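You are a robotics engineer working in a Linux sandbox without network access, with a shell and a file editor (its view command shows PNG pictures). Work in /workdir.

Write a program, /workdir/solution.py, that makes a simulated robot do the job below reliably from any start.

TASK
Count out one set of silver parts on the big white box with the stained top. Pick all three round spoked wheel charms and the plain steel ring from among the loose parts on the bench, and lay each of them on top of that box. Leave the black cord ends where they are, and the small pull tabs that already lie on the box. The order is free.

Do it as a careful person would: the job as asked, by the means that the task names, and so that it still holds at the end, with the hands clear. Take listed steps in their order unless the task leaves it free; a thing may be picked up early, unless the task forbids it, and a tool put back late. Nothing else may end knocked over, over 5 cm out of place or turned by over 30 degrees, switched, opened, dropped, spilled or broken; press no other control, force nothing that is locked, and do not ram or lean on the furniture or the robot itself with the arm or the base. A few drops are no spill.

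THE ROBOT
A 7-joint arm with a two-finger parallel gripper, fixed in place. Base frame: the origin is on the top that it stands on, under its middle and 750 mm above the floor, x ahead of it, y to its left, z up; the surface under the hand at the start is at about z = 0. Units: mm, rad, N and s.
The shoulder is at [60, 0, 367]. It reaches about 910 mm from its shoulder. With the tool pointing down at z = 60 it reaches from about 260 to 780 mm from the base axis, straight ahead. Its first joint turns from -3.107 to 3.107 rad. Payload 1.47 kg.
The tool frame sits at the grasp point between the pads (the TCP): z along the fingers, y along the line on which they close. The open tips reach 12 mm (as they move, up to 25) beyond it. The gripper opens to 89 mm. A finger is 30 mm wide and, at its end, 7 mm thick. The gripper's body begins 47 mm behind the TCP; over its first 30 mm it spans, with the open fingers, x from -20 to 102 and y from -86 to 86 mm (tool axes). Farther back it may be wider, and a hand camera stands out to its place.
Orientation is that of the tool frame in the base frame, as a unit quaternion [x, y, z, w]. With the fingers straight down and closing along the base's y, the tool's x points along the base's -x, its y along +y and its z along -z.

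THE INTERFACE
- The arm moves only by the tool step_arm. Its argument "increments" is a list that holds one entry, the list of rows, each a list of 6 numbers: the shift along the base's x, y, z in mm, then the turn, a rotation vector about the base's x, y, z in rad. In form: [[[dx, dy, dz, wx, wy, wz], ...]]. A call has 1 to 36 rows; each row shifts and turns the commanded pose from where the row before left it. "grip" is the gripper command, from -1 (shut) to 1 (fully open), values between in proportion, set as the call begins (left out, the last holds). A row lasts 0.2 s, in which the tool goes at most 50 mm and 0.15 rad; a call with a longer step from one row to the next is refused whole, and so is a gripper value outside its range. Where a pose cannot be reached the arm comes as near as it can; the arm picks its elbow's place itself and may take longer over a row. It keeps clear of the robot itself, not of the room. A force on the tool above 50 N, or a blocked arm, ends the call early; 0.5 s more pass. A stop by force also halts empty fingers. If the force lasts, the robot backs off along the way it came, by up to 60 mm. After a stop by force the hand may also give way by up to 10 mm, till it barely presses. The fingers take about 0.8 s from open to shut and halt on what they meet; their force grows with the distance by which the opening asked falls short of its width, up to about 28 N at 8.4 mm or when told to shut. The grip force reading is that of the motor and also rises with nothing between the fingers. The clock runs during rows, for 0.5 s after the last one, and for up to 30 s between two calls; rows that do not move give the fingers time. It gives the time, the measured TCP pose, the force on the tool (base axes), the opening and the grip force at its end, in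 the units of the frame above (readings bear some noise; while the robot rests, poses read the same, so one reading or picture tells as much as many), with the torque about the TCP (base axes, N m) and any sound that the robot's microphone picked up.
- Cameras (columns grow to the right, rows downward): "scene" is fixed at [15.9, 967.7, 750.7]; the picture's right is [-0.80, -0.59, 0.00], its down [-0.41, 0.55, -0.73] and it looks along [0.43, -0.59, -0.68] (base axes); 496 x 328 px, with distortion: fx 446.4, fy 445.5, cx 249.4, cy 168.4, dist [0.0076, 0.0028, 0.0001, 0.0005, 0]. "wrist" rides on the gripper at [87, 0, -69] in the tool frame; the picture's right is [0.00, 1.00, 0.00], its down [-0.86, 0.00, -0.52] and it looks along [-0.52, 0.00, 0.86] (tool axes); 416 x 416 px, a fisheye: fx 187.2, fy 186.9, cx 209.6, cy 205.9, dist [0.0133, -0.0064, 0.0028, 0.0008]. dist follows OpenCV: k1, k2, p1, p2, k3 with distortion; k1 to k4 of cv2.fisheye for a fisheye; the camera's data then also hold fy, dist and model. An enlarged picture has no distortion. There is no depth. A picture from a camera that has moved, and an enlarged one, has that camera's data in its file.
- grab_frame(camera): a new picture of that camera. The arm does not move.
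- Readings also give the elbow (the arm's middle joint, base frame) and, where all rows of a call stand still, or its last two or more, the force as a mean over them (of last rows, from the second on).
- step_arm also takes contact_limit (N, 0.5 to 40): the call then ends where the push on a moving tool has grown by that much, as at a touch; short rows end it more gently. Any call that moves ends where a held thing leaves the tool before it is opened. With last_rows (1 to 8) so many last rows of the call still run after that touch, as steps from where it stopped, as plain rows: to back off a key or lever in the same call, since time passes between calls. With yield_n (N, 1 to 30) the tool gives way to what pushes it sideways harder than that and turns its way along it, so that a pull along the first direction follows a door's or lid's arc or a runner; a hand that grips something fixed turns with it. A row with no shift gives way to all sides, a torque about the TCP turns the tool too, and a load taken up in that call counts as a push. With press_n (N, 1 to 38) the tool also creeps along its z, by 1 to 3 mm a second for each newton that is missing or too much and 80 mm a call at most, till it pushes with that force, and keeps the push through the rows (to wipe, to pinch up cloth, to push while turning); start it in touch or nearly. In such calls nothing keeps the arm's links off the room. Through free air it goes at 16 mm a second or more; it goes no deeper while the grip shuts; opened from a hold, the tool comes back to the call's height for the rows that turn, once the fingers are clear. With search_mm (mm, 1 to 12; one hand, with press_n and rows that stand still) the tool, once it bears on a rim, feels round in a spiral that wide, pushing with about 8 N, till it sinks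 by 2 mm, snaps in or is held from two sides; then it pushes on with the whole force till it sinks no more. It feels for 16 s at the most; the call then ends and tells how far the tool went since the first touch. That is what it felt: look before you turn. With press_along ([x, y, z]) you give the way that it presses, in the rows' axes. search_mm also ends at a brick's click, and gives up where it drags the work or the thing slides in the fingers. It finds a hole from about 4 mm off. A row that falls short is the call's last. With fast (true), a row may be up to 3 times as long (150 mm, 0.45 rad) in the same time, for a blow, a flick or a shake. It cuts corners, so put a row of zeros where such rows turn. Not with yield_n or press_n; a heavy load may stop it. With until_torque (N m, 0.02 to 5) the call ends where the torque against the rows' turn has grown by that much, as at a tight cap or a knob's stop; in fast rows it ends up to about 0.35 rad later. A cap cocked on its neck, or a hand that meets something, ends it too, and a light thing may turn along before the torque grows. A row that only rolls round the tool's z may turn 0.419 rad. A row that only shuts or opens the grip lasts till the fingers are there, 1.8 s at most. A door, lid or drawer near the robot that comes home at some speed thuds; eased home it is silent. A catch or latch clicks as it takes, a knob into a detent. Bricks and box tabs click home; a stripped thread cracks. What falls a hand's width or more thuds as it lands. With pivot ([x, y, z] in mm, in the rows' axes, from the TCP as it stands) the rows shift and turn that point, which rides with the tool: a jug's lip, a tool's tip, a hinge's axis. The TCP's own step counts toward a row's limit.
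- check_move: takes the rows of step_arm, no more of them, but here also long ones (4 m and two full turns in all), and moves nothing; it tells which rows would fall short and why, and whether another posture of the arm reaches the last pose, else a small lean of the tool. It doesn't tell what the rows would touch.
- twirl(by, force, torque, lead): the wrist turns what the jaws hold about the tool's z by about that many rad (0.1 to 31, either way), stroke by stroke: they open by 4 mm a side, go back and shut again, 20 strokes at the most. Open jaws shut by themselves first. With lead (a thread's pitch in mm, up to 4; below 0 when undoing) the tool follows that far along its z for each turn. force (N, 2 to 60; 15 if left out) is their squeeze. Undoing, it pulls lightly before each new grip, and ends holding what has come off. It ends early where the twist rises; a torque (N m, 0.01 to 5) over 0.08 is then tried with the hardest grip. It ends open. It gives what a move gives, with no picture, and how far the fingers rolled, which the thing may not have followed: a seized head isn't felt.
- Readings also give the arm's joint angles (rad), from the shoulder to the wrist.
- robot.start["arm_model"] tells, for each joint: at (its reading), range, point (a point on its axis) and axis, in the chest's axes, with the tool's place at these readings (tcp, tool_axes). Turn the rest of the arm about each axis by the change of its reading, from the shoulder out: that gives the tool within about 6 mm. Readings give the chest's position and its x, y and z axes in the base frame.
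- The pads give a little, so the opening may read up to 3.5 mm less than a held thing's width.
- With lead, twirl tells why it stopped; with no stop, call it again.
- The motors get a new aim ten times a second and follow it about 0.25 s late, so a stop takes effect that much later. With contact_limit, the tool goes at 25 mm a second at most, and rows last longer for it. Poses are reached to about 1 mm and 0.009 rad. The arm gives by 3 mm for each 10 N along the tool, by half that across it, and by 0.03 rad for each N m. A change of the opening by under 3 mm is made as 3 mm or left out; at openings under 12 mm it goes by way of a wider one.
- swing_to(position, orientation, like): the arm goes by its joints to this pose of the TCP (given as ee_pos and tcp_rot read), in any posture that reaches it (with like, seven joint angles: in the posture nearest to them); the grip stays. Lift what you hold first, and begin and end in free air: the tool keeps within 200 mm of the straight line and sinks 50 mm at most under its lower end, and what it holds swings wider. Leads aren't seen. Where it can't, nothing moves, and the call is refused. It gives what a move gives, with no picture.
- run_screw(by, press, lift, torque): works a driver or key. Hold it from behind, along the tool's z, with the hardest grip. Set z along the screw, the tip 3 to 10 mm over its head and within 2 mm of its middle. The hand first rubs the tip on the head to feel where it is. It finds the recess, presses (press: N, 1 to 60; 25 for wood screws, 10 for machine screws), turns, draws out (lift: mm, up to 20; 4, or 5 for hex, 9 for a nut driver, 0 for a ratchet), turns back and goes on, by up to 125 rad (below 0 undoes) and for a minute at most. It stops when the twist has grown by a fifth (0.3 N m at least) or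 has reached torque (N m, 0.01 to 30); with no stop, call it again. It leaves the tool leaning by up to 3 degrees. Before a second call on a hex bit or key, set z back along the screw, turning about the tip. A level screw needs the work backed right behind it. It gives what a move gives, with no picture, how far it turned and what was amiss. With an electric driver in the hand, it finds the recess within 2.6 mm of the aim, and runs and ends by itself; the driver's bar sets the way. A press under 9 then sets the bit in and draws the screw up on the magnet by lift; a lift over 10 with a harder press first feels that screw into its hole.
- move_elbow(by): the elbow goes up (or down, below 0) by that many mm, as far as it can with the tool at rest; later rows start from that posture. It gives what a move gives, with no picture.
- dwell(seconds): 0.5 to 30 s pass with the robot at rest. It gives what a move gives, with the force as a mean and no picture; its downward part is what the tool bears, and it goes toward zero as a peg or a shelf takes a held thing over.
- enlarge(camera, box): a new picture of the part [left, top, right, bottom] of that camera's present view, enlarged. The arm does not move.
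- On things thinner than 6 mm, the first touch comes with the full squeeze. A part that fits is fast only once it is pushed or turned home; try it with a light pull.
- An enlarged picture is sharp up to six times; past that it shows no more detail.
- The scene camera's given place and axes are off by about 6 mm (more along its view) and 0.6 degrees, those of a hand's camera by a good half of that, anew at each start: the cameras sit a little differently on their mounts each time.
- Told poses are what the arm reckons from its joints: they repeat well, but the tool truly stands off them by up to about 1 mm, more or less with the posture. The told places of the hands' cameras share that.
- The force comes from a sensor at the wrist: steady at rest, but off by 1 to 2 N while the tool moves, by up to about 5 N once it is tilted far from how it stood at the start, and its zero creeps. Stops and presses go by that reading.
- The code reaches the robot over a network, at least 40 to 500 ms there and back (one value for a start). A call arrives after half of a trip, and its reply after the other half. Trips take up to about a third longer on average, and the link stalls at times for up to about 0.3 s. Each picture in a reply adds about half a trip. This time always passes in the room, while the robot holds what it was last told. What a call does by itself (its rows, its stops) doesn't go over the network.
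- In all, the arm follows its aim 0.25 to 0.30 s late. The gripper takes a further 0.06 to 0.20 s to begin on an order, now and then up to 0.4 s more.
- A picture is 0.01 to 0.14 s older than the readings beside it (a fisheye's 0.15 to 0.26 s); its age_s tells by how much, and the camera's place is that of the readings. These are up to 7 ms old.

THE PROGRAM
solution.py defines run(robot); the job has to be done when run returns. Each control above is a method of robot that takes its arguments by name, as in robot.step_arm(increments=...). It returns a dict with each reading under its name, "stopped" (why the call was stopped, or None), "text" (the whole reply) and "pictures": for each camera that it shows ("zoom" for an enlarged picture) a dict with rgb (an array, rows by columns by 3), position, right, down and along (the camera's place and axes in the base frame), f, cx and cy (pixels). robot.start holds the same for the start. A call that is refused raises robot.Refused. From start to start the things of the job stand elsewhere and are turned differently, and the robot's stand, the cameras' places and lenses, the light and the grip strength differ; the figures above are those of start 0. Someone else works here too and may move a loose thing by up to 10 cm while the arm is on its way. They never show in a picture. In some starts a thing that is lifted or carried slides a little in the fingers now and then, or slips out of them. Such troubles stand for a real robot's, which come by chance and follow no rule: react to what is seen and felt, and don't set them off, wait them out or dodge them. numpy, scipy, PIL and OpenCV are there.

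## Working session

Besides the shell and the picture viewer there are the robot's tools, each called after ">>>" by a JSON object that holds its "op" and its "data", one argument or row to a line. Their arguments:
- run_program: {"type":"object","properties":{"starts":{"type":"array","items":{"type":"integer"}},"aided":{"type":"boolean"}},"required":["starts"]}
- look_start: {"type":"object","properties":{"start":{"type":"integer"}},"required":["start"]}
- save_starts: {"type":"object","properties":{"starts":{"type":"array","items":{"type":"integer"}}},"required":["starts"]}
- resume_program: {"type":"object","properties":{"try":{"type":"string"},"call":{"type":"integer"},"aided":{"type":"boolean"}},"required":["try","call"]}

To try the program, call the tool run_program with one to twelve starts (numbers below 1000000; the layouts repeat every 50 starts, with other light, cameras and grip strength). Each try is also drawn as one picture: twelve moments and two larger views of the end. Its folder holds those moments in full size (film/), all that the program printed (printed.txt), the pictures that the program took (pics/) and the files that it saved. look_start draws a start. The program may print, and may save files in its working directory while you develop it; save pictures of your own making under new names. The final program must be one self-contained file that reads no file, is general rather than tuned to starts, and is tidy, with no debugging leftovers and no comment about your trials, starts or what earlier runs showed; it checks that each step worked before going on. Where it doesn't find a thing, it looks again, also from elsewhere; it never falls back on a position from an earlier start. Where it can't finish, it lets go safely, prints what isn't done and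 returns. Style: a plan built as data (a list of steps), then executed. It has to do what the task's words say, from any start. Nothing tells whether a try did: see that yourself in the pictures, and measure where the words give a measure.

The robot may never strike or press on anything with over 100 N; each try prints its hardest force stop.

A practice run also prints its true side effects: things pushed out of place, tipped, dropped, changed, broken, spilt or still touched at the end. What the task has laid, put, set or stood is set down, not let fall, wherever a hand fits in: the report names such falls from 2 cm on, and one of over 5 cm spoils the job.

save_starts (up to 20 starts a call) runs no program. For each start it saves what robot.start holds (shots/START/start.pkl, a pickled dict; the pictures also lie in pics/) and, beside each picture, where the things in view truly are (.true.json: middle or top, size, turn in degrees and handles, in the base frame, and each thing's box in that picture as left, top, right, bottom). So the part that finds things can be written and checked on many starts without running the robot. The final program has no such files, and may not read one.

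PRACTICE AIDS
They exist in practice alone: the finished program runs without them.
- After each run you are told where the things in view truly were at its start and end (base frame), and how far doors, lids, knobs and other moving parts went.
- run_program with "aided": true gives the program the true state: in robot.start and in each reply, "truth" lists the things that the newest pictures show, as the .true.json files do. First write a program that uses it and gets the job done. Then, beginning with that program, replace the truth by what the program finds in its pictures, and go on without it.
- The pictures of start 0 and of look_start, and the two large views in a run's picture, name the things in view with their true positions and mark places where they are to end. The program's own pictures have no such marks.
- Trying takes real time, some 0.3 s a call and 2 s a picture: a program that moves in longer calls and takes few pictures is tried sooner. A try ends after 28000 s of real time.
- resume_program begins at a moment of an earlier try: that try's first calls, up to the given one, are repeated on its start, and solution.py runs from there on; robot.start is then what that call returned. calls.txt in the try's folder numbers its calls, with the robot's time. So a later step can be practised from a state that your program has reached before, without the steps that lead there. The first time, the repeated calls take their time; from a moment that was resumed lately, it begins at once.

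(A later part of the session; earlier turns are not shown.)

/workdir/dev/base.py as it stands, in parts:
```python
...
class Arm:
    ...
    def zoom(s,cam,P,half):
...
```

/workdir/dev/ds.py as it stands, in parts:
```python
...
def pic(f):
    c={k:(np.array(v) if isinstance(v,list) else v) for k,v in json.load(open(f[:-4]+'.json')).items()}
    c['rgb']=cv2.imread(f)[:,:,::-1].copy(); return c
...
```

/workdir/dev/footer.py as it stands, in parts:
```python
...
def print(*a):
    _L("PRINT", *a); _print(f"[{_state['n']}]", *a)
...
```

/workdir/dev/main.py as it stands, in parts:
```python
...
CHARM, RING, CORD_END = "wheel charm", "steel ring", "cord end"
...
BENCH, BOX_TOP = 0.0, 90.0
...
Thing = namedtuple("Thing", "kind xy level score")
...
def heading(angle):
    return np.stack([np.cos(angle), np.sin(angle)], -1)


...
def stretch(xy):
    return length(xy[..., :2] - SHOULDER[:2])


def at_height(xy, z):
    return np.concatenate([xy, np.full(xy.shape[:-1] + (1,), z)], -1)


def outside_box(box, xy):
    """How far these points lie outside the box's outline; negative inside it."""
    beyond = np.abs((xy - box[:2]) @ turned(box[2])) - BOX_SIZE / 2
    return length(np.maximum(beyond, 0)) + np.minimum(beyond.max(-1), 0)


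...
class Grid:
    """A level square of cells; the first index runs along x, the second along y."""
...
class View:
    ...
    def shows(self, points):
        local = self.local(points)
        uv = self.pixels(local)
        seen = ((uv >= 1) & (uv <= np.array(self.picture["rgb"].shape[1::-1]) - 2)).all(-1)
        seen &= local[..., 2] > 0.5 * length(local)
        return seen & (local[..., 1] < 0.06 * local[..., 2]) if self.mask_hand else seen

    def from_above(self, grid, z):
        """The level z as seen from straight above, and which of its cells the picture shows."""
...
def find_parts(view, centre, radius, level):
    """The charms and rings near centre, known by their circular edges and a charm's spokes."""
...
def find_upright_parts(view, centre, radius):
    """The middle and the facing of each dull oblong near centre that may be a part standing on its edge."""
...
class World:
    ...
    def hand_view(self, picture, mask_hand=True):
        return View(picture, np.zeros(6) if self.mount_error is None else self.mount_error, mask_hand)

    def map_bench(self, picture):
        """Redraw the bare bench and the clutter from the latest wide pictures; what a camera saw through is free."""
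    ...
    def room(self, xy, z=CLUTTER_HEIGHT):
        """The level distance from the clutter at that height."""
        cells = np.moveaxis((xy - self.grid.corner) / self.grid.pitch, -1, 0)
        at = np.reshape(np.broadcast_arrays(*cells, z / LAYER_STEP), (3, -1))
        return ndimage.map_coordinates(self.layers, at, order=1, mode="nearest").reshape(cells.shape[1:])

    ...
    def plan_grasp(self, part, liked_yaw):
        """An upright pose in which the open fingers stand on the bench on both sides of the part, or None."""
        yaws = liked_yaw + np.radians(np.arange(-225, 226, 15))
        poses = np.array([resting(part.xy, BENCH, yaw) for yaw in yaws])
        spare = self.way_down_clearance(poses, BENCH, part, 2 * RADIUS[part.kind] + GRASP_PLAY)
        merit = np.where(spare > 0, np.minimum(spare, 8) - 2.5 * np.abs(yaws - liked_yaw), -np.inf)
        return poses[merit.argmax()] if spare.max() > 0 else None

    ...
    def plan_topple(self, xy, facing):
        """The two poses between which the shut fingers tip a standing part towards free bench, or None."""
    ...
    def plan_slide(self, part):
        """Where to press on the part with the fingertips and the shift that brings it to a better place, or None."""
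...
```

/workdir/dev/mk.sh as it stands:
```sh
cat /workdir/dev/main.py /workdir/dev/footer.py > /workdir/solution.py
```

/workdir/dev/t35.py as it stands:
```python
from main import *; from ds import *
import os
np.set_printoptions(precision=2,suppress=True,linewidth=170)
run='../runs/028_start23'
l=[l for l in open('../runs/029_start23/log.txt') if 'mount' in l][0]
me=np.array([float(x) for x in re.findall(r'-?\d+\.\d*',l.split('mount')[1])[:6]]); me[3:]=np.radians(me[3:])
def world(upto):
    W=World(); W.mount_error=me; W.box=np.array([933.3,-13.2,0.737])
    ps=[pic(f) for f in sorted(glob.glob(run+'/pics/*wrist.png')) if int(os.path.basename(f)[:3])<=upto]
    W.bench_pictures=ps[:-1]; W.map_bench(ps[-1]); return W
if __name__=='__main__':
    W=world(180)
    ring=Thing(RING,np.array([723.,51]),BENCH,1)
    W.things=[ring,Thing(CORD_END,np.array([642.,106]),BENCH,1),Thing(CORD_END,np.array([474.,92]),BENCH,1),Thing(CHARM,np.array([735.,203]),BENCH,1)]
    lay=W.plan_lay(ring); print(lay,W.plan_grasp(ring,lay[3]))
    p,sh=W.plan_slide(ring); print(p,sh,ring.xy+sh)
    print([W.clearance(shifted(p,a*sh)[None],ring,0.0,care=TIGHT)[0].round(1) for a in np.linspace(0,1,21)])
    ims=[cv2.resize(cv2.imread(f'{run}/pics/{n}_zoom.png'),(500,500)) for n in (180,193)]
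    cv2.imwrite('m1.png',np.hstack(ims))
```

```bash
cd /workdir && cp dev/main.py solution.py; ls runs/039_start40; cut -c1-330 runs/039_start40/log.txt | grep -v " send " | head -60
```

```text
calls.txt
film
film.png
log.txt
pics
printed.txt
solution.py
[4 t=279.8] SPOT [712.   334.     0.73] 1100
[10 t=287.8] box [725.12 342.48   0.73] [2.12 2.48] wh(612,349)s0.85e[-0.8 -2.9] st(581,328)s0.74e[-0.4 -2.1] tabs 416
[14 t=295.9] bench [564. 488.] 145 wh(577,432)s0.79e[-1.6 -1.6] wh(493,430)s0.71e[-0.5 -2.6] co(432,462)
[17 t=304.1] near [('st', [-0.5, -1.6], 0.79, '[ 0.1 -0.5]')]
[20 t=309.6] near [('st', [-1.0, -2.5], 0.65, '[0.6 0.4]')]
[23 t=313.5] near [('st', [0.5, 0.5], 0.67, '[-0.9 -2.7]')]
[26 t=319.1] near [('st', [-1.3, -1.6], 0.61, '[ 0.9 -0.5]')]
[29 t=322.9] near [('st', [-0.4, 0.5], 0.73, '[ 0.  -2.7]')]
[32 t=328.5] near [('st', [-1.1, -1.4], 0.74, '[ 0.7 -0.7]')]
[32 t=328.5] mount [ 0.25 -0.17  2.89] [-0.05  0.03 -0.12] 0.19 6
[40 t=336.3] box [724.51 342.23   0.73] [1.51 2.23] wh(611,348)s0.83e[-0.5 -1.9] st(581,327)s0.71e[-0.3 -1.5] tabs 709
[44 t=344.4] bench [576.64 431.62] 105 wh(576,431)s0.82e[-0.6 -1.4] wh(493,429)s0.73e[ 0.  -2.2] co(432,462)
[44 t=344.4] lay [656.12 388.3   90.     0.58   0.  ]
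[44 t=344.4] grasp wheel charm [575.55 431.43   0.     2.41   0.  ]
[44 t=344.4] route [[575.6, 431.4, 16.0, 2.4, 0.0], [545.8, 480.9, 16.0, 0.6, 0.0], [591.8, 442.3, 106.0, 0.6, 0.0], [656.1, 388.3, 106.0, 0.6, 0.0]]
[49 t=360.9] near [('wh', [0.8, -0.6], 0.66, '[-1.3 -0.8]')]
[65 t=384.3] box [724.13 342.61   0.73] [1.13 2.61] wh(611,348)s0.83e[-0.2 -2. ] wh(657,390)s0.82e[-0.2 -2.6] st(581,327)s0.72e[-0.  -1.3] tabs 334
[69 t=393.3] bench [492.98 429.18] 105 wh(493,429)s0.80e[-0.2 -2. ] co(432,461)
[69 t=393.3] lay [659.83 331.82  90.     0.51   0.  ]
[69 t=393.3] grasp wheel charm [493.19 428.98   0.     0.77   0.  ]
[69 t=393.3] route [[493.2, 429.0, 16.0, 0.8, 0.0], [539.0, 475.8, 16.0, 0.5, 0.0], [577.6, 429.9, 106.0, 0.5, 0.0], [659.8, 331.8, 106.0, 0.5, 0.0]]
[74 t=407.6] near [('wh', [-0.7, -0.2], 0.7, '[ 0.5 -1.8]')]
[90 t=429.7] box [724.51 342.11   0.74] [1.51 2.11] wh(659,333)s0.87e[-1.1 -2.1] wh(611,348)s0.84e[-0.3 -1.7] wh(657,389)s0.83e[-0.5 -2.4] st(581,327)s0.73e[-0.3 -1.1] tabs 377
```

```bash
cd /workdir && cat dev/main.py dev/footer.py dev/h_resume.py > solution.py; sed -n 176,183p runs/037_start40/calls.txt
```

```text
176 329.8 s step_arm
177 331.5 s step_arm
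178 332.7 s dwell
179 332.9 s grab_frame
180 333.7 s enlarge
181 334.2 s enlarge
182 334.5 s enlarge
183 341.2 s step_arm
```

>>> {"op": "resume_program", "data": {
  "try": "037_start40",
  "call": 178,
  "aided": true
}}

```text
start 40: the program ran to its end; ended at 490 s after 94 calls; force stops 0; side effects: none; picture: runs/040_start40/film.png
truly, at the start (base frame, mm): wheel charm middle [373.0, 313.0, 2.0], turned -76.0 degrees; white counting box top top [723.0, 340.0, 90.0], turned -138.0 degrees; wheel charm middle [469.0, 487.0, 2.0], turned 152.0 degrees; wheel charm middle [289.0, 407.0, 2.0], turned -138.0 degrees; steel ring middle [283.0, 342.0, 2.0], turned -68.0 degrees; zip pull tab middle [617.0, 276.0, 91.0], turned -65.0 degrees; open parts carton middle [526.0, 135.0, 72.0], turned -135.0 degrees; zip pull tab middle [488.0, 222.0, 16.0], turned 125.0 degrees; long zip puller middle [461.0, 173.0, 18.0], turned -20.0 degrees; teardrop zip puller middle [490.0, 216.0, 14.0], turned 151.0 degrees; teardrop zip puller middle [467.0, 174.0, 16.0], turned 31.0 degrees; zip pull tab middle [452.0, 206.0, 16.0], turned -70.0 degrees; zip pull tab middle [499.0, 182.0, 14.0], turned -93.0 degrees; teardrop zip puller middle [463.0, 207.0, 14.0], turned 167.0 degrees; long zip puller middle [474.0, 180.0, 14.0], turned -107.0 degrees; zip pull tab middle [519.0, 190.0, 13.0], turned 129.0 degrees
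truly, at the end (base frame, mm): wheel charm middle [643.0, 311.0, 92.0], turned -43.0 degrees; white counting box top top [723.0, 340.0, 90.0], turned -138.0 degrees; wheel charm middle [611.0, 346.0, 92.0], turned 151.0 degrees; wheel charm middle [654.0, 387.0, 92.0], turned -86.0 degrees; steel ring middle [581.0, 326.0, 92.0], turned -82.0 degrees; open parts carton middle [526.0, 135.0, 72.0], turned -135.0 degrees; long zip puller middle [425.0, 199.0, 17.0], turned -43.0 degrees; zip pull tab middle [423.0, 166.0, 15.0], turned 178.0 degrees; zip pull tab middle [441.0, 168.0, 16.0], turned -35.0 degrees; zip pull tab middle [414.0, 199.0, 14.0], turned 19.0 degrees; zip pull tab middle [414.0, 118.0, 16.0], turned -160.0 degrees; zip pull tab middle [389.0, 128.0, 14.0], turned -36.0 degrees; long zip puller middle [461.0, 173.0, 18.0], turned -20.0 degrees; zip pull tab middle [441.0, 155.0, 13.0], turned -17.0 degrees; zip pull tab middle [452.0, 206.0, 16.0], turned -70.0 degrees; cord end middle [397.0, 186.0, 9.0], turned -34.0 degrees
[13] Not done: find the parts
```

```bash
cd /workdir && cp dev/main.py solution.py; ls runs/040_start40; cut -c1-430 runs/040_start40/log.txt | grep -v " send " | head -60
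```

```text
calls.txt
film
film.png
log.txt
pics
printed.txt
solution.py
[3 t=334.8] SPOT [712.   334.     0.73] 1100
[9 t=342.3] box [725.11 342.48   0.73] [2.11 2.48] wh(612,349)s0.85e[-0.8 -2.7] st(581,328)s0.75e[-0.4 -2.2] tabs 429
[13 t=350.8] bench [564. 488.] 145 wh(494,430)s0.70e[-0.5 -2.7] co(432,462)
[13 t=350.8] PRINT Not done: find the parts
[16 t=359.6] near [('st', [-0.3, -2.1], 0.8, '[-0.1 -0.1]')]
[19 t=365.3] near [('st', [-0.8, -2.3], 0.67, '[0.4 0.1]')]
[22 t=369.1] near [('st', [0.3, 0.4], 0.68, '[-0.7 -2.6]')]
[25 t=374.7] near [('st', [-1.3, -1.3], 0.61, '[ 0.9 -0.9]')]
[28 t=379.2] near [('st', [-0.5, 0.7], 0.73, '[ 0.1 -2.9]')]
[31 t=385.5] near [('st', [-0.8, -1.5], 0.74, '[ 0.5 -0.7]')]
[31 t=385.5] mount [ 0.38 -0.3   2.67] [-0.13  0.01 -0.07] 0.39 6
[39 t=393.1] box [724.14 341.9    0.73] [1.14 1.9 ] wh(611,347)s0.85e[-0.1 -1.5] st(581,327)s0.72e[ 0.3 -1.3] tabs 690
[43 t=400.7] bench [493.51 429.67] 105 wh(493,429)s0.79e[-0.1 -1.8] wh(439,403)s0.79e[-0.4 -1.9] co(432,461)
[43 t=400.7] lay [655.74 387.97  90.     0.58   0.  ]
[43 t=400.7] grasp wheel charm [493.15 428.8    0.     0.58   0.  ]
[43 t=400.7] route [[493.1, 428.8, 16.0, 0.6, 0.0], [527.6, 462.0, 16.0, 0.6, 0.0], [579.5, 432.0, 106.0, 0.6, 0.0], [655.7, 388.0, 106.0, 0.6, 0.0]]
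[48 t=415.3] near [('wh', [-0.9, -0.2], 0.67, '[ 0.7 -1.6]')]
[64 t=438.0] box [724.12 342.62   0.73] [1.12 2.62] wh(611,348)s0.84e[-0.1 -1.8] wh(654,389)s0.83e[-0.2 -1.6] st(581,327)s0.75e[-0.1 -1.2] tabs 334
[68 t=446.0] bench [439.4  402.88] 105 wh(440,403)s0.80e[-0.6 -1.5] co(432,461)
[68 t=446.0] lay [644.6  311.38  90.     0.49   0.  ]
[68 t=446.0] grasp wheel charm [439.63 402.52   0.     0.49   0.  ]
[68 t=446.0] route [[439.6, 402.5, 16.0, 0.5, 0.0], [546.6, 481.1, 16.0, 0.5, 0.0], [576.6, 429.2, 106.0, 0.5, 0.0], [644.6, 311.4, 106.0, 0.5, 0.0]]
[73 t=459.8] near [('wh', [-0.8, 0.5], 0.67, '[ 0.2 -2. ]')]
[89 t=482.2] box [724.17 342.5    0.73] [1.17 2.5 ] wh(643,313)s0.85e[-0.4 -1.9] wh(654,389)s0.84e[ 0.  -1.7] wh(611,348)s0.83e[ 0.  -2.1] st(581,327)s0.75e[ 0.1 -1.3] tabs 371
```

```bash
cd /workdir && find runs -name "*.pkl" | head -20; cat dev/t36.py | head -60; cat dev/base.py | head -40
```

```text
from t31 import *
import main, main_v7
from t35 import world
Ws=[]
for pat,s in (('024_start54',4),('024_start58',8)):
    c,W,part=list(load(pat))[-1]; Ws.append((W,roomf(s),pat))
r0=roomf(8); Ws.append((world(180),lambda x,y:r0(x,y)+[212,-354,0],'23'))
for W,room,name in Ws:
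    print(name); box0=W.box.copy()
    base=[Thing(CORD_END,room(*p)[:2],BENCH,1) for p in ((270,400),(380,530))]
    for kind,p,lv in ((RING,(535,568),0),(RING,(537,610),0),(RING,(540,660),0),(RING,(530,660),0),(RING,(542,710),0),(RING,(533,535),0),(RING,(525,515),0),(RING,(510,390),0),(RING,(505,480),0),(RING,(480,740),0),(RING,(558,660),90),(RING,(562,560),90),(RING,(600,520),90),(CHARM,(495,390),0),(CHARM,(530,620),0),(CHARM,(560,570),90)):
        part=Thing(kind,room(*p)[:2],float(lv),1); W.things=base+[part]
        W.box=box0.copy(); ov=RADIUS[kind]-outside_box(W.box,part.xy)
        if ov>0 and not lv: W.box[:2]+=min(ov,5)*around(72)[outside_box(W.box,part.xy+around(72)).argmin()]
        out=[]
        O=main_v7.World(); O.__dict__.update(W.__dict__)
        for X,gap in ((O,0.0),(W,PRESS_GAP[kind])):
            t0=time.time(); r=X.plan_slide(part)
            out.append('None' if r is None else f"{np.degrees(r[0][3:]).round()} inset {15*np.cos(r[0][4])-np.sign(r[0][4])*(r[0][:2]-part.xy)@heading(r[0][3]):.1f} cl {W.clearance(r[0][None],part,gap,care=TIGHT)[0]:.1f} {r[1].round()} push {np.sign(r[0][4])*heading(r[0][3])@r[1]/length(r[1]):.1f}")
        print(kind[:2],p,lv,' | '.join(out),round(time.time()-t0,1))
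import numpy as np, pickle
from scipy.spatial.transform import Rotation as Rot
def orient(yaw,lean=0.):
    return Rot.from_euler('z',yaw)*Rot.from_euler('y',-lean)*Rot.from_euler('x',np.pi)
def tip(g): return 12+np.sqrt(55**2-(g/2-9)**2)-42.04
def grip_for(g): return g/44.45-1
def project(c,P):
    d=np.asarray(P,float)-c['position']
    x,y,z=d@c['right'],d@c['down'],d@c['along']
    if c.get('model')=='fisheye':
        r=np.hypot(x,y)+1e-9; t=np.arctan2(r,z); k=c['dist']
        s=t*(1+k[0]*t**2+k[1]*t**4+k[2]*t**6+k[3]*t**8)/r
        a,b=x*s,y*s
    else: a,b=x/z,y/z
    return np.stack([c['f']*a+c['cx'],c.get('fy',c['f'])*b+c['cy']],-1)
class Arm:
    def __init__(s,robot):
        s.robot=robot; s.r=robot.start
        p=s.pos; az=np.arctan2(p[1],p[0]-60)
        x=Rot.from_quat(s.r['tcp_rot']).apply([1,0,0]); y=np.arctan2(x[1],x[0])
        g=az-s.r['joint angles'][6]
        s.yaw=y+2*np.pi*np.round((g-y)/2/np.pi); s.lean=0.
    @property
    def pos(s): return np.array(s.r['ee_pos'])
    def move(s,p,yaw=None,lean=None,step=40,**kw):
        yaw=s.yaw if yaw is None else yaw; lean=s.lean if lean is None else lean
        d=np.array(p,float)-s.pos
        n=int(max(1,np.ceil(np.linalg.norm(d)/step),np.ceil(np.hypot(yaw-s.yaw,lean-s.lean)/0.13)))
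        R=Rot.from_quat(s.r['tcp_rot']); rows=[]
        for k in range(1,n+1):
            N=orient(s.yaw+(yaw-s.yaw)*k/n,s.lean+(lean-s.lean)*k/n)
            rows.append(list(d/n)+list((N*R.inv()).as_rotvec())); R=N
        for k in range(0,n,36):
            s.r=s.robot.step_arm(increments=[rows[k:k+36]],**kw)
        M=Rot.from_quat(s.r['tcp_rot']).as_matrix()
        y=np.arctan2(M[0,1],-M[1,1]); s.yaw=y+2*np.pi*np.round(((yaw+s.yaw)/2-y)/2/np.pi); s.lean=np.arcsin(M[2,0])
        s.log('move',np.round(p,1))
        return s.r
    def log(s,*a):
        r=s.r
```

```bash
cd /workdir/dev && cat t31.py; echo -----; cat t35.py; ls ../runs/037_start40/pics | head -8; cat ../runs/037_start40/pics/006_zoom.json
```

```text
from main import *; from ds import *
import pickle,time
np.set_printoptions(precision=2,suppress=True,linewidth=170)
def load(pat='*'):
    for f in sorted(glob.glob(f'/tmp/cases_{pat}.pkl')):
        for c in pickle.load(open(f,'rb')):
            W=World(); W.box=c['box']; W.layers=c['layers'].astype(float); W.things=c['things']
            cand=[t for t in W.things if t.level==BENCH and t.kind!=CORD_END]
            part=min(cand,key=lambda t:length(t.xy-c['grasp'][:2]))
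            yield c,W,part
if __name__=='__main__':
  for pat,n in (('020_start14',37),('020_start18',57),('024_start66',146)):
    for c,W,part in load(pat):
        if c['n']!=n: continue
        r=W.plan_carry(part,c['grasp'],c['lay']); print(pat,[q.round(1).tolist() for q in r])
        R=RADIUS[part.kind]
        st=shifted(c['grasp'],up=LIFT)
        print(' start clearance',W.clearance(st[None],part,2*R,R),' end',W.clearance(shifted(c['lay'],up=LIFT)[None],part,2*R,R))
        print(' ring of 12mm', W.clearance(np.array([shifted(st,12*w) for w in around(12)]),part,2*R,R))
        print(' ring of 30mm', W.clearance(np.array([shifted(st,30*w) for w in around(12)]),part,2*R,R))
        print(' ring of 60mm', W.clearance(np.array([shifted(st,60*w) for w in around(12)]),part,2*R,R))
-----
from main import *; from ds import *
import os
np.set_printoptions(precision=2,suppress=True,linewidth=170)
run='../runs/028_start23'
l=[l for l in open('../runs/029_start23/log.txt') if 'mount' in l][0]
me=np.array([float(x) for x in re.findall(r'-?\d+\.\d*',l.split('mount')[1])[:6]]); me[3:]=np.radians(me[3:])
def world(upto):
    W=World(); W.mount_error=me; W.box=np.array([933.3,-13.2,0.737])
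    ps=[pic(f) for f in sorted(glob.glob(run+'/pics/*wrist.png')) if int(os.path.basename(f)[:3])<=upto]
    W.bench_pictures=ps[:-1]; W.map_bench(ps[-1]); return W
if __name__=='__main__':
    W=world(180)
    ring=Thing(RING,np.array([723.,51]),BENCH,1)
    W.things=[ring,Thing(CORD_END,np.array([642.,106]),BENCH,1),Thing(CORD_END,np.array([474.,92]),BENCH,1),Thing(CHARM,np.array([735.,203]),BENCH,1)]
    lay=W.plan_lay(ring); print(lay,W.plan_grasp(ring,lay[3]))
    p,sh=W.plan_slide(ring); print(p,sh,ring.xy+sh)
    print([W.clearance(shifted(p,a*sh)[None],ring,0.0,care=TIGHT)[0].round(1) for a in np.linspace(0,1,21)])
    ims=[cv2.resize(cv2.imread(f'{run}/pics/{n}_zoom.png'),(500,500)) for n in (180,193)]
    cv2.imwrite('m1.png',np.hstack(ims))
000_scene.json
000_scene.png
000_wrist.json
000_wrist.png
001_scene.json
001_scene.png
005_wrist.json
005_wrist.png
{"position": [628.2, 291.7, 415.4], "right": [0.4543, -0.8909, -0.0027], "down": [-0.8645, -0.4416, 0.2402], "along": [-0.2151, -0.1067, -0.9707], "f": 256.2, "cx": 231.4, "cy": 409.8, "age_s": 0.234}
```

```bash
cd /workdir/dev && cat ds.py | head -40; cat > t37.py <<'EOF'
from main import *; from ds import *
import os, time
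np.set_printoptions(precision=2,suppress=True,linewidth=170)
run='../runs/037_start40'
me=np.r_[0.3,-0.2,2.8,np.radians([-0.1,0.02,-0.1])]
def world(upto):
    W=World(); W.mount_error=me; W.box=np.array([724.3,342.3,0.733])
    ps=[pic(f) for f in sorted(glob.glob(run+'/pics/*wrist.png')) if int(os.path.basename(f)[:3])<=upto]
    W.bench_pictures=ps[:-1]; W.map_bench(ps[-1]); return W
if __name__=='__main__':
    W=world(233); ims=[]
    for f in sorted(glob.glob(run+'/pics/*zoom.png')):
        n=int(os.path.basename(f)[:3])
        if n<175: continue
        v=W.hand_view(pic(f)); c=np.array([701.,517])
        if not v.shows(at_height(c,13.)): continue
        r=[(a.round(1),b.round(2)) for a,b in find_upright_parts(v,c,40)]
        print(n,v.place.round(),r,[(p.kind,p.xy.round(),round(p.score,2)) for p in find_parts(v,c,40,0.)])
        top,seen=v.from_above(Grid(c,70,0.5),13.); ims.append((top*seen[...,None]).clip(0,255).astype(np.uint8)[...,::-1])
    ims=ims[:8]
    while len(ims)%4: ims.append(ims[0]*0)
    cv2.imwrite('m1.png',np.vstack([np.hstack(ims[k:k+4]) for k in range(0,len(ims),4)]))
    print('room',W.room(c,BENCH),W.room(c),outside_box(W.box,c),stretch(c))
    for p in ([690,529],[712,505],[680,520],[670,500]):
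        part=Thing(CHARM,np.array(p,float),BENCH,1); W.things=[part]; t=time.time()
        print(p,stretch(part.xy).round(),W.plan_slide(part),round(time.time()-t,1))
EOF
python3 t37.py
```

```text
import glob,json,numpy as np,cv2,re
def truth(start):
    i=start%50; th={}
    for c in ('scene','wrist'):
        for t in json.load(open(f'/workdir/shots/{i}/pics/000_{c}.true.json'))['things']:
            th[(t['name'],tuple(t.get('centre',t.get('top'))))]=t
    return list(th.values())
def pic(f):
    c={k:(np.array(v) if isinstance(v,list) else v) for k,v in json.load(open(f[:-4]+'.json')).items()}
    c['rgb']=cv2.imread(f)[:,:,::-1].copy(); return c
def roomf(start):
    from scipy.spatial.transform import Rotation as Rot
    b=[t for t in truth(start) if 'box top' in t['name']][0]
    rot=np.radians(b['yaw']+93); R=Rot.from_euler('z',rot)
    return lambda x,y,z=0:R.apply([x-671,y-651,0])+[b['top'][0],b['top'][1],z]
def survey(start):
    fs=sorted(glob.glob(f'/workdir/runs/009_start{start}/pics/*.png'))[2:]
    tags='full1 cell1 cell2 carton full2 cell3 box1 full3 box2 boxnear scenebox scell1 scell2 hover'.split()
    return {t:pic(f) for t,f in zip(tags,fs)}
STARTS=[1,2,7,9,13,19,53,55]
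180 [660. 274. 412.] [(array([701.5, 526.2]), array([-0.71,  0.7 ]))] []
182 [660. 274. 412.] [(array([701.5, 526.2]), array([-0.71,  0.7 ]))] []
186 [609. 532. 352.] [(array([702.4, 517.9]), array([ 0.63, -0.78]))] []
214 [640. 300. 412.] [(array([701.6, 520.6]), array([-0.75,  0.66]))] []
216 [640. 300. 412.] [(array([701.2, 520. ]), array([-0.75,  0.66]))] []
220 [610. 537. 352.] [] []
233 [589. 564. 351.] [(array([702.5, 518.8]), array([ 0.59, -0.8 ]))] []
279 [630. 330. 412.] [(array([702. , 515.8]), array([-0.78,  0.62]))] []
281 [630. 330. 412.] [(array([701.8, 515.7]), array([-0.79,  0.61]))] []
285 [478. 520. 352.] [(array([701.7, 518.2]), array([ 0.49, -0.87]))] []
320 [508. 494. 350.] [(array([701.7, 518.6]), array([ 0.54, -0.84]))] []
337 [659. 274. 412.] [(array([701.7, 526.4]), array([-0.71,  0.7 ]))] []
339 [659. 274. 412.] [(array([701.8, 526.4]), array([-0.71,  0.71]))] []
343 [531. 396. 352.] [(array([700.6, 516.2]), array([ 0.68, -0.74]))] []
389 [640. 497. 351.] [(array([702.2, 517.5]), array([ 0.65, -0.76]))] []
410 [641. 301. 412.] [(array([701.3, 520.3]), array([-0.75,  0.67]))] []
412 [641. 301. 412.] [(array([701.1, 520. ]), array([-0.75,  0.66]))] []
417 [479. 520. 351.] [(array([701.7, 518.5]), array([ 0.49, -0.87]))] []
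room 99.14130183395491 99.1413018339549 25.42195660673542 823.5107771000936
[690, 529] 823.0 (array([689.74, 528.98,  15.82,   0.07,   0.91]), array([-138.56,  -80.  ])) 0.3
[712, 505] 825.0 None 0.6
[680, 520] 809.0 (array([681.16, 520.08,  16.99,   0.07,   1.05]), array([-154.55,  -41.41])) 0.3
[670, 500] 789.0 (array([677.41, 498.87,  16.99,  -0.15,   1.05]), array([-135.23,  -36.23])) 0.3
```

View /workdir/dev/m1.png

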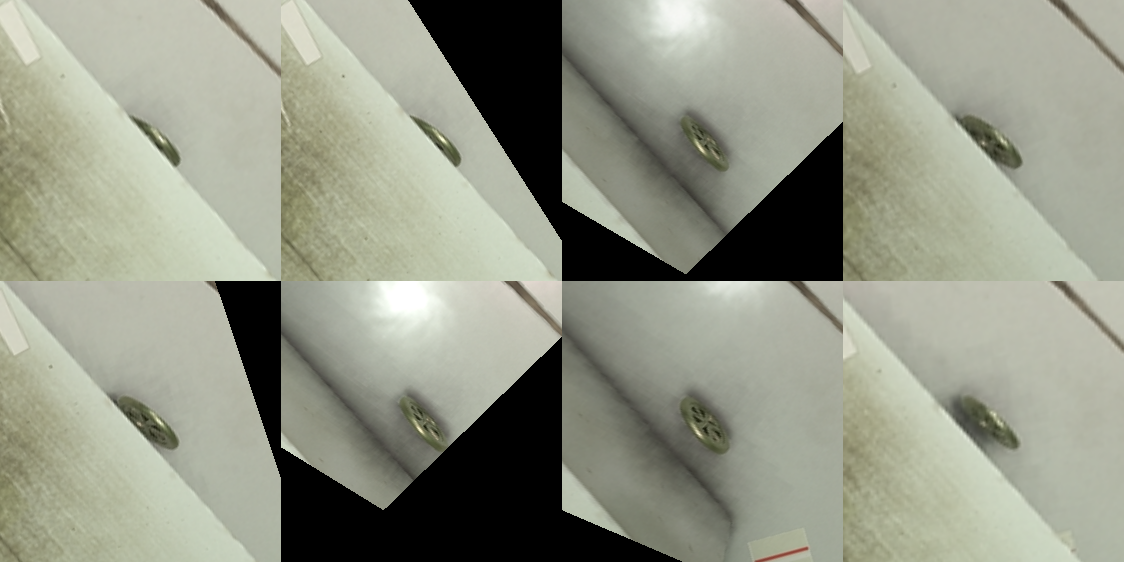

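```bash
cd /workdir/dev && cat > t38.py <<'EOF'
from t37 import *
W=world(233); W.things=[]
u,v=heading(W.box[2]),heading(W.box[2]+np.pi/2)
print('topple: rows = distance from wall, columns = along the wall;  A away from wall, T towards, . none')
for rel in (0,45,90):
  print('plane turned',rel)
  for d in (8,15,25,35,50,70,100):
    row=''
    for a in (-150,-100,-50,0,50,100,140):
        xy=W.box[:2]+a*u+(120+d)*v; f=heading(W.box[2]+np.pi/2+np.radians(rel))
        r=W.plan_topple(xy,f)
        row+=' .' if r is None else (' A' if (r[1]-r[0])[:2]@v>-1 else ' T')
    print(f'{d:4d}',row)
print([int(stretch(W.box[:2]+a*u+150*v)) for a in (-150,-100,-50,0,50,100,140)])
print('flat part: G grasp, S slide')
for d in (17,25,35,50,70,100):
    row=''
    for a in (-150,-100,-50,0,50,100,140,170):
        p=Thing(CHARM,W.box[:2]+a*u+(120+d)*v,BENCH,1); W.things=[p]
        row+=' G' if W.plan_grasp(p,0.5) is not None else ' S' if W.plan_slide(p) is not None else ' .'
    print(f'{d:4d}',row)
EOF
python3 t38.py
```

```text
topple: rows = distance from wall, columns = along the wall;  A away from wall, T towards, . none
plane turned 0
   8  . . . . . . .
  15  . . . . . . .
  25  . T T . . . .
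  35  T T T T . . .
  50  T A T T T . .
  70  A A A A T T .
 100  A A A A A A .
plane turned 45
   8  . . . . . . .
  15  . . . . . . .
  25  T T T T . . .
  35  T T T T . . .
  50  A A A A T . .
  70  A A A A T T .
 100  A A A A A T .
plane turned 90
   8  . . . . . . .
  15  . . . . . . .
  25  . A A A . . .
  35  A A A A . . .
  50  A A A A A . .
  70  A A A A A A .
 100  A A A A A A .
[574, 624, 673, 723, 773, 823, 863]
flat part: G grasp, S slide
  17  S S S S S . . .
  25  S S S S S S . .
  35  S S S S S S . .
  50  S S G S S S . .
  70  S G G S S S . .
 100  G G G S S S . .
```

```bash
cd /workdir && sh dev/mk.sh
```

```text
(no output)
```

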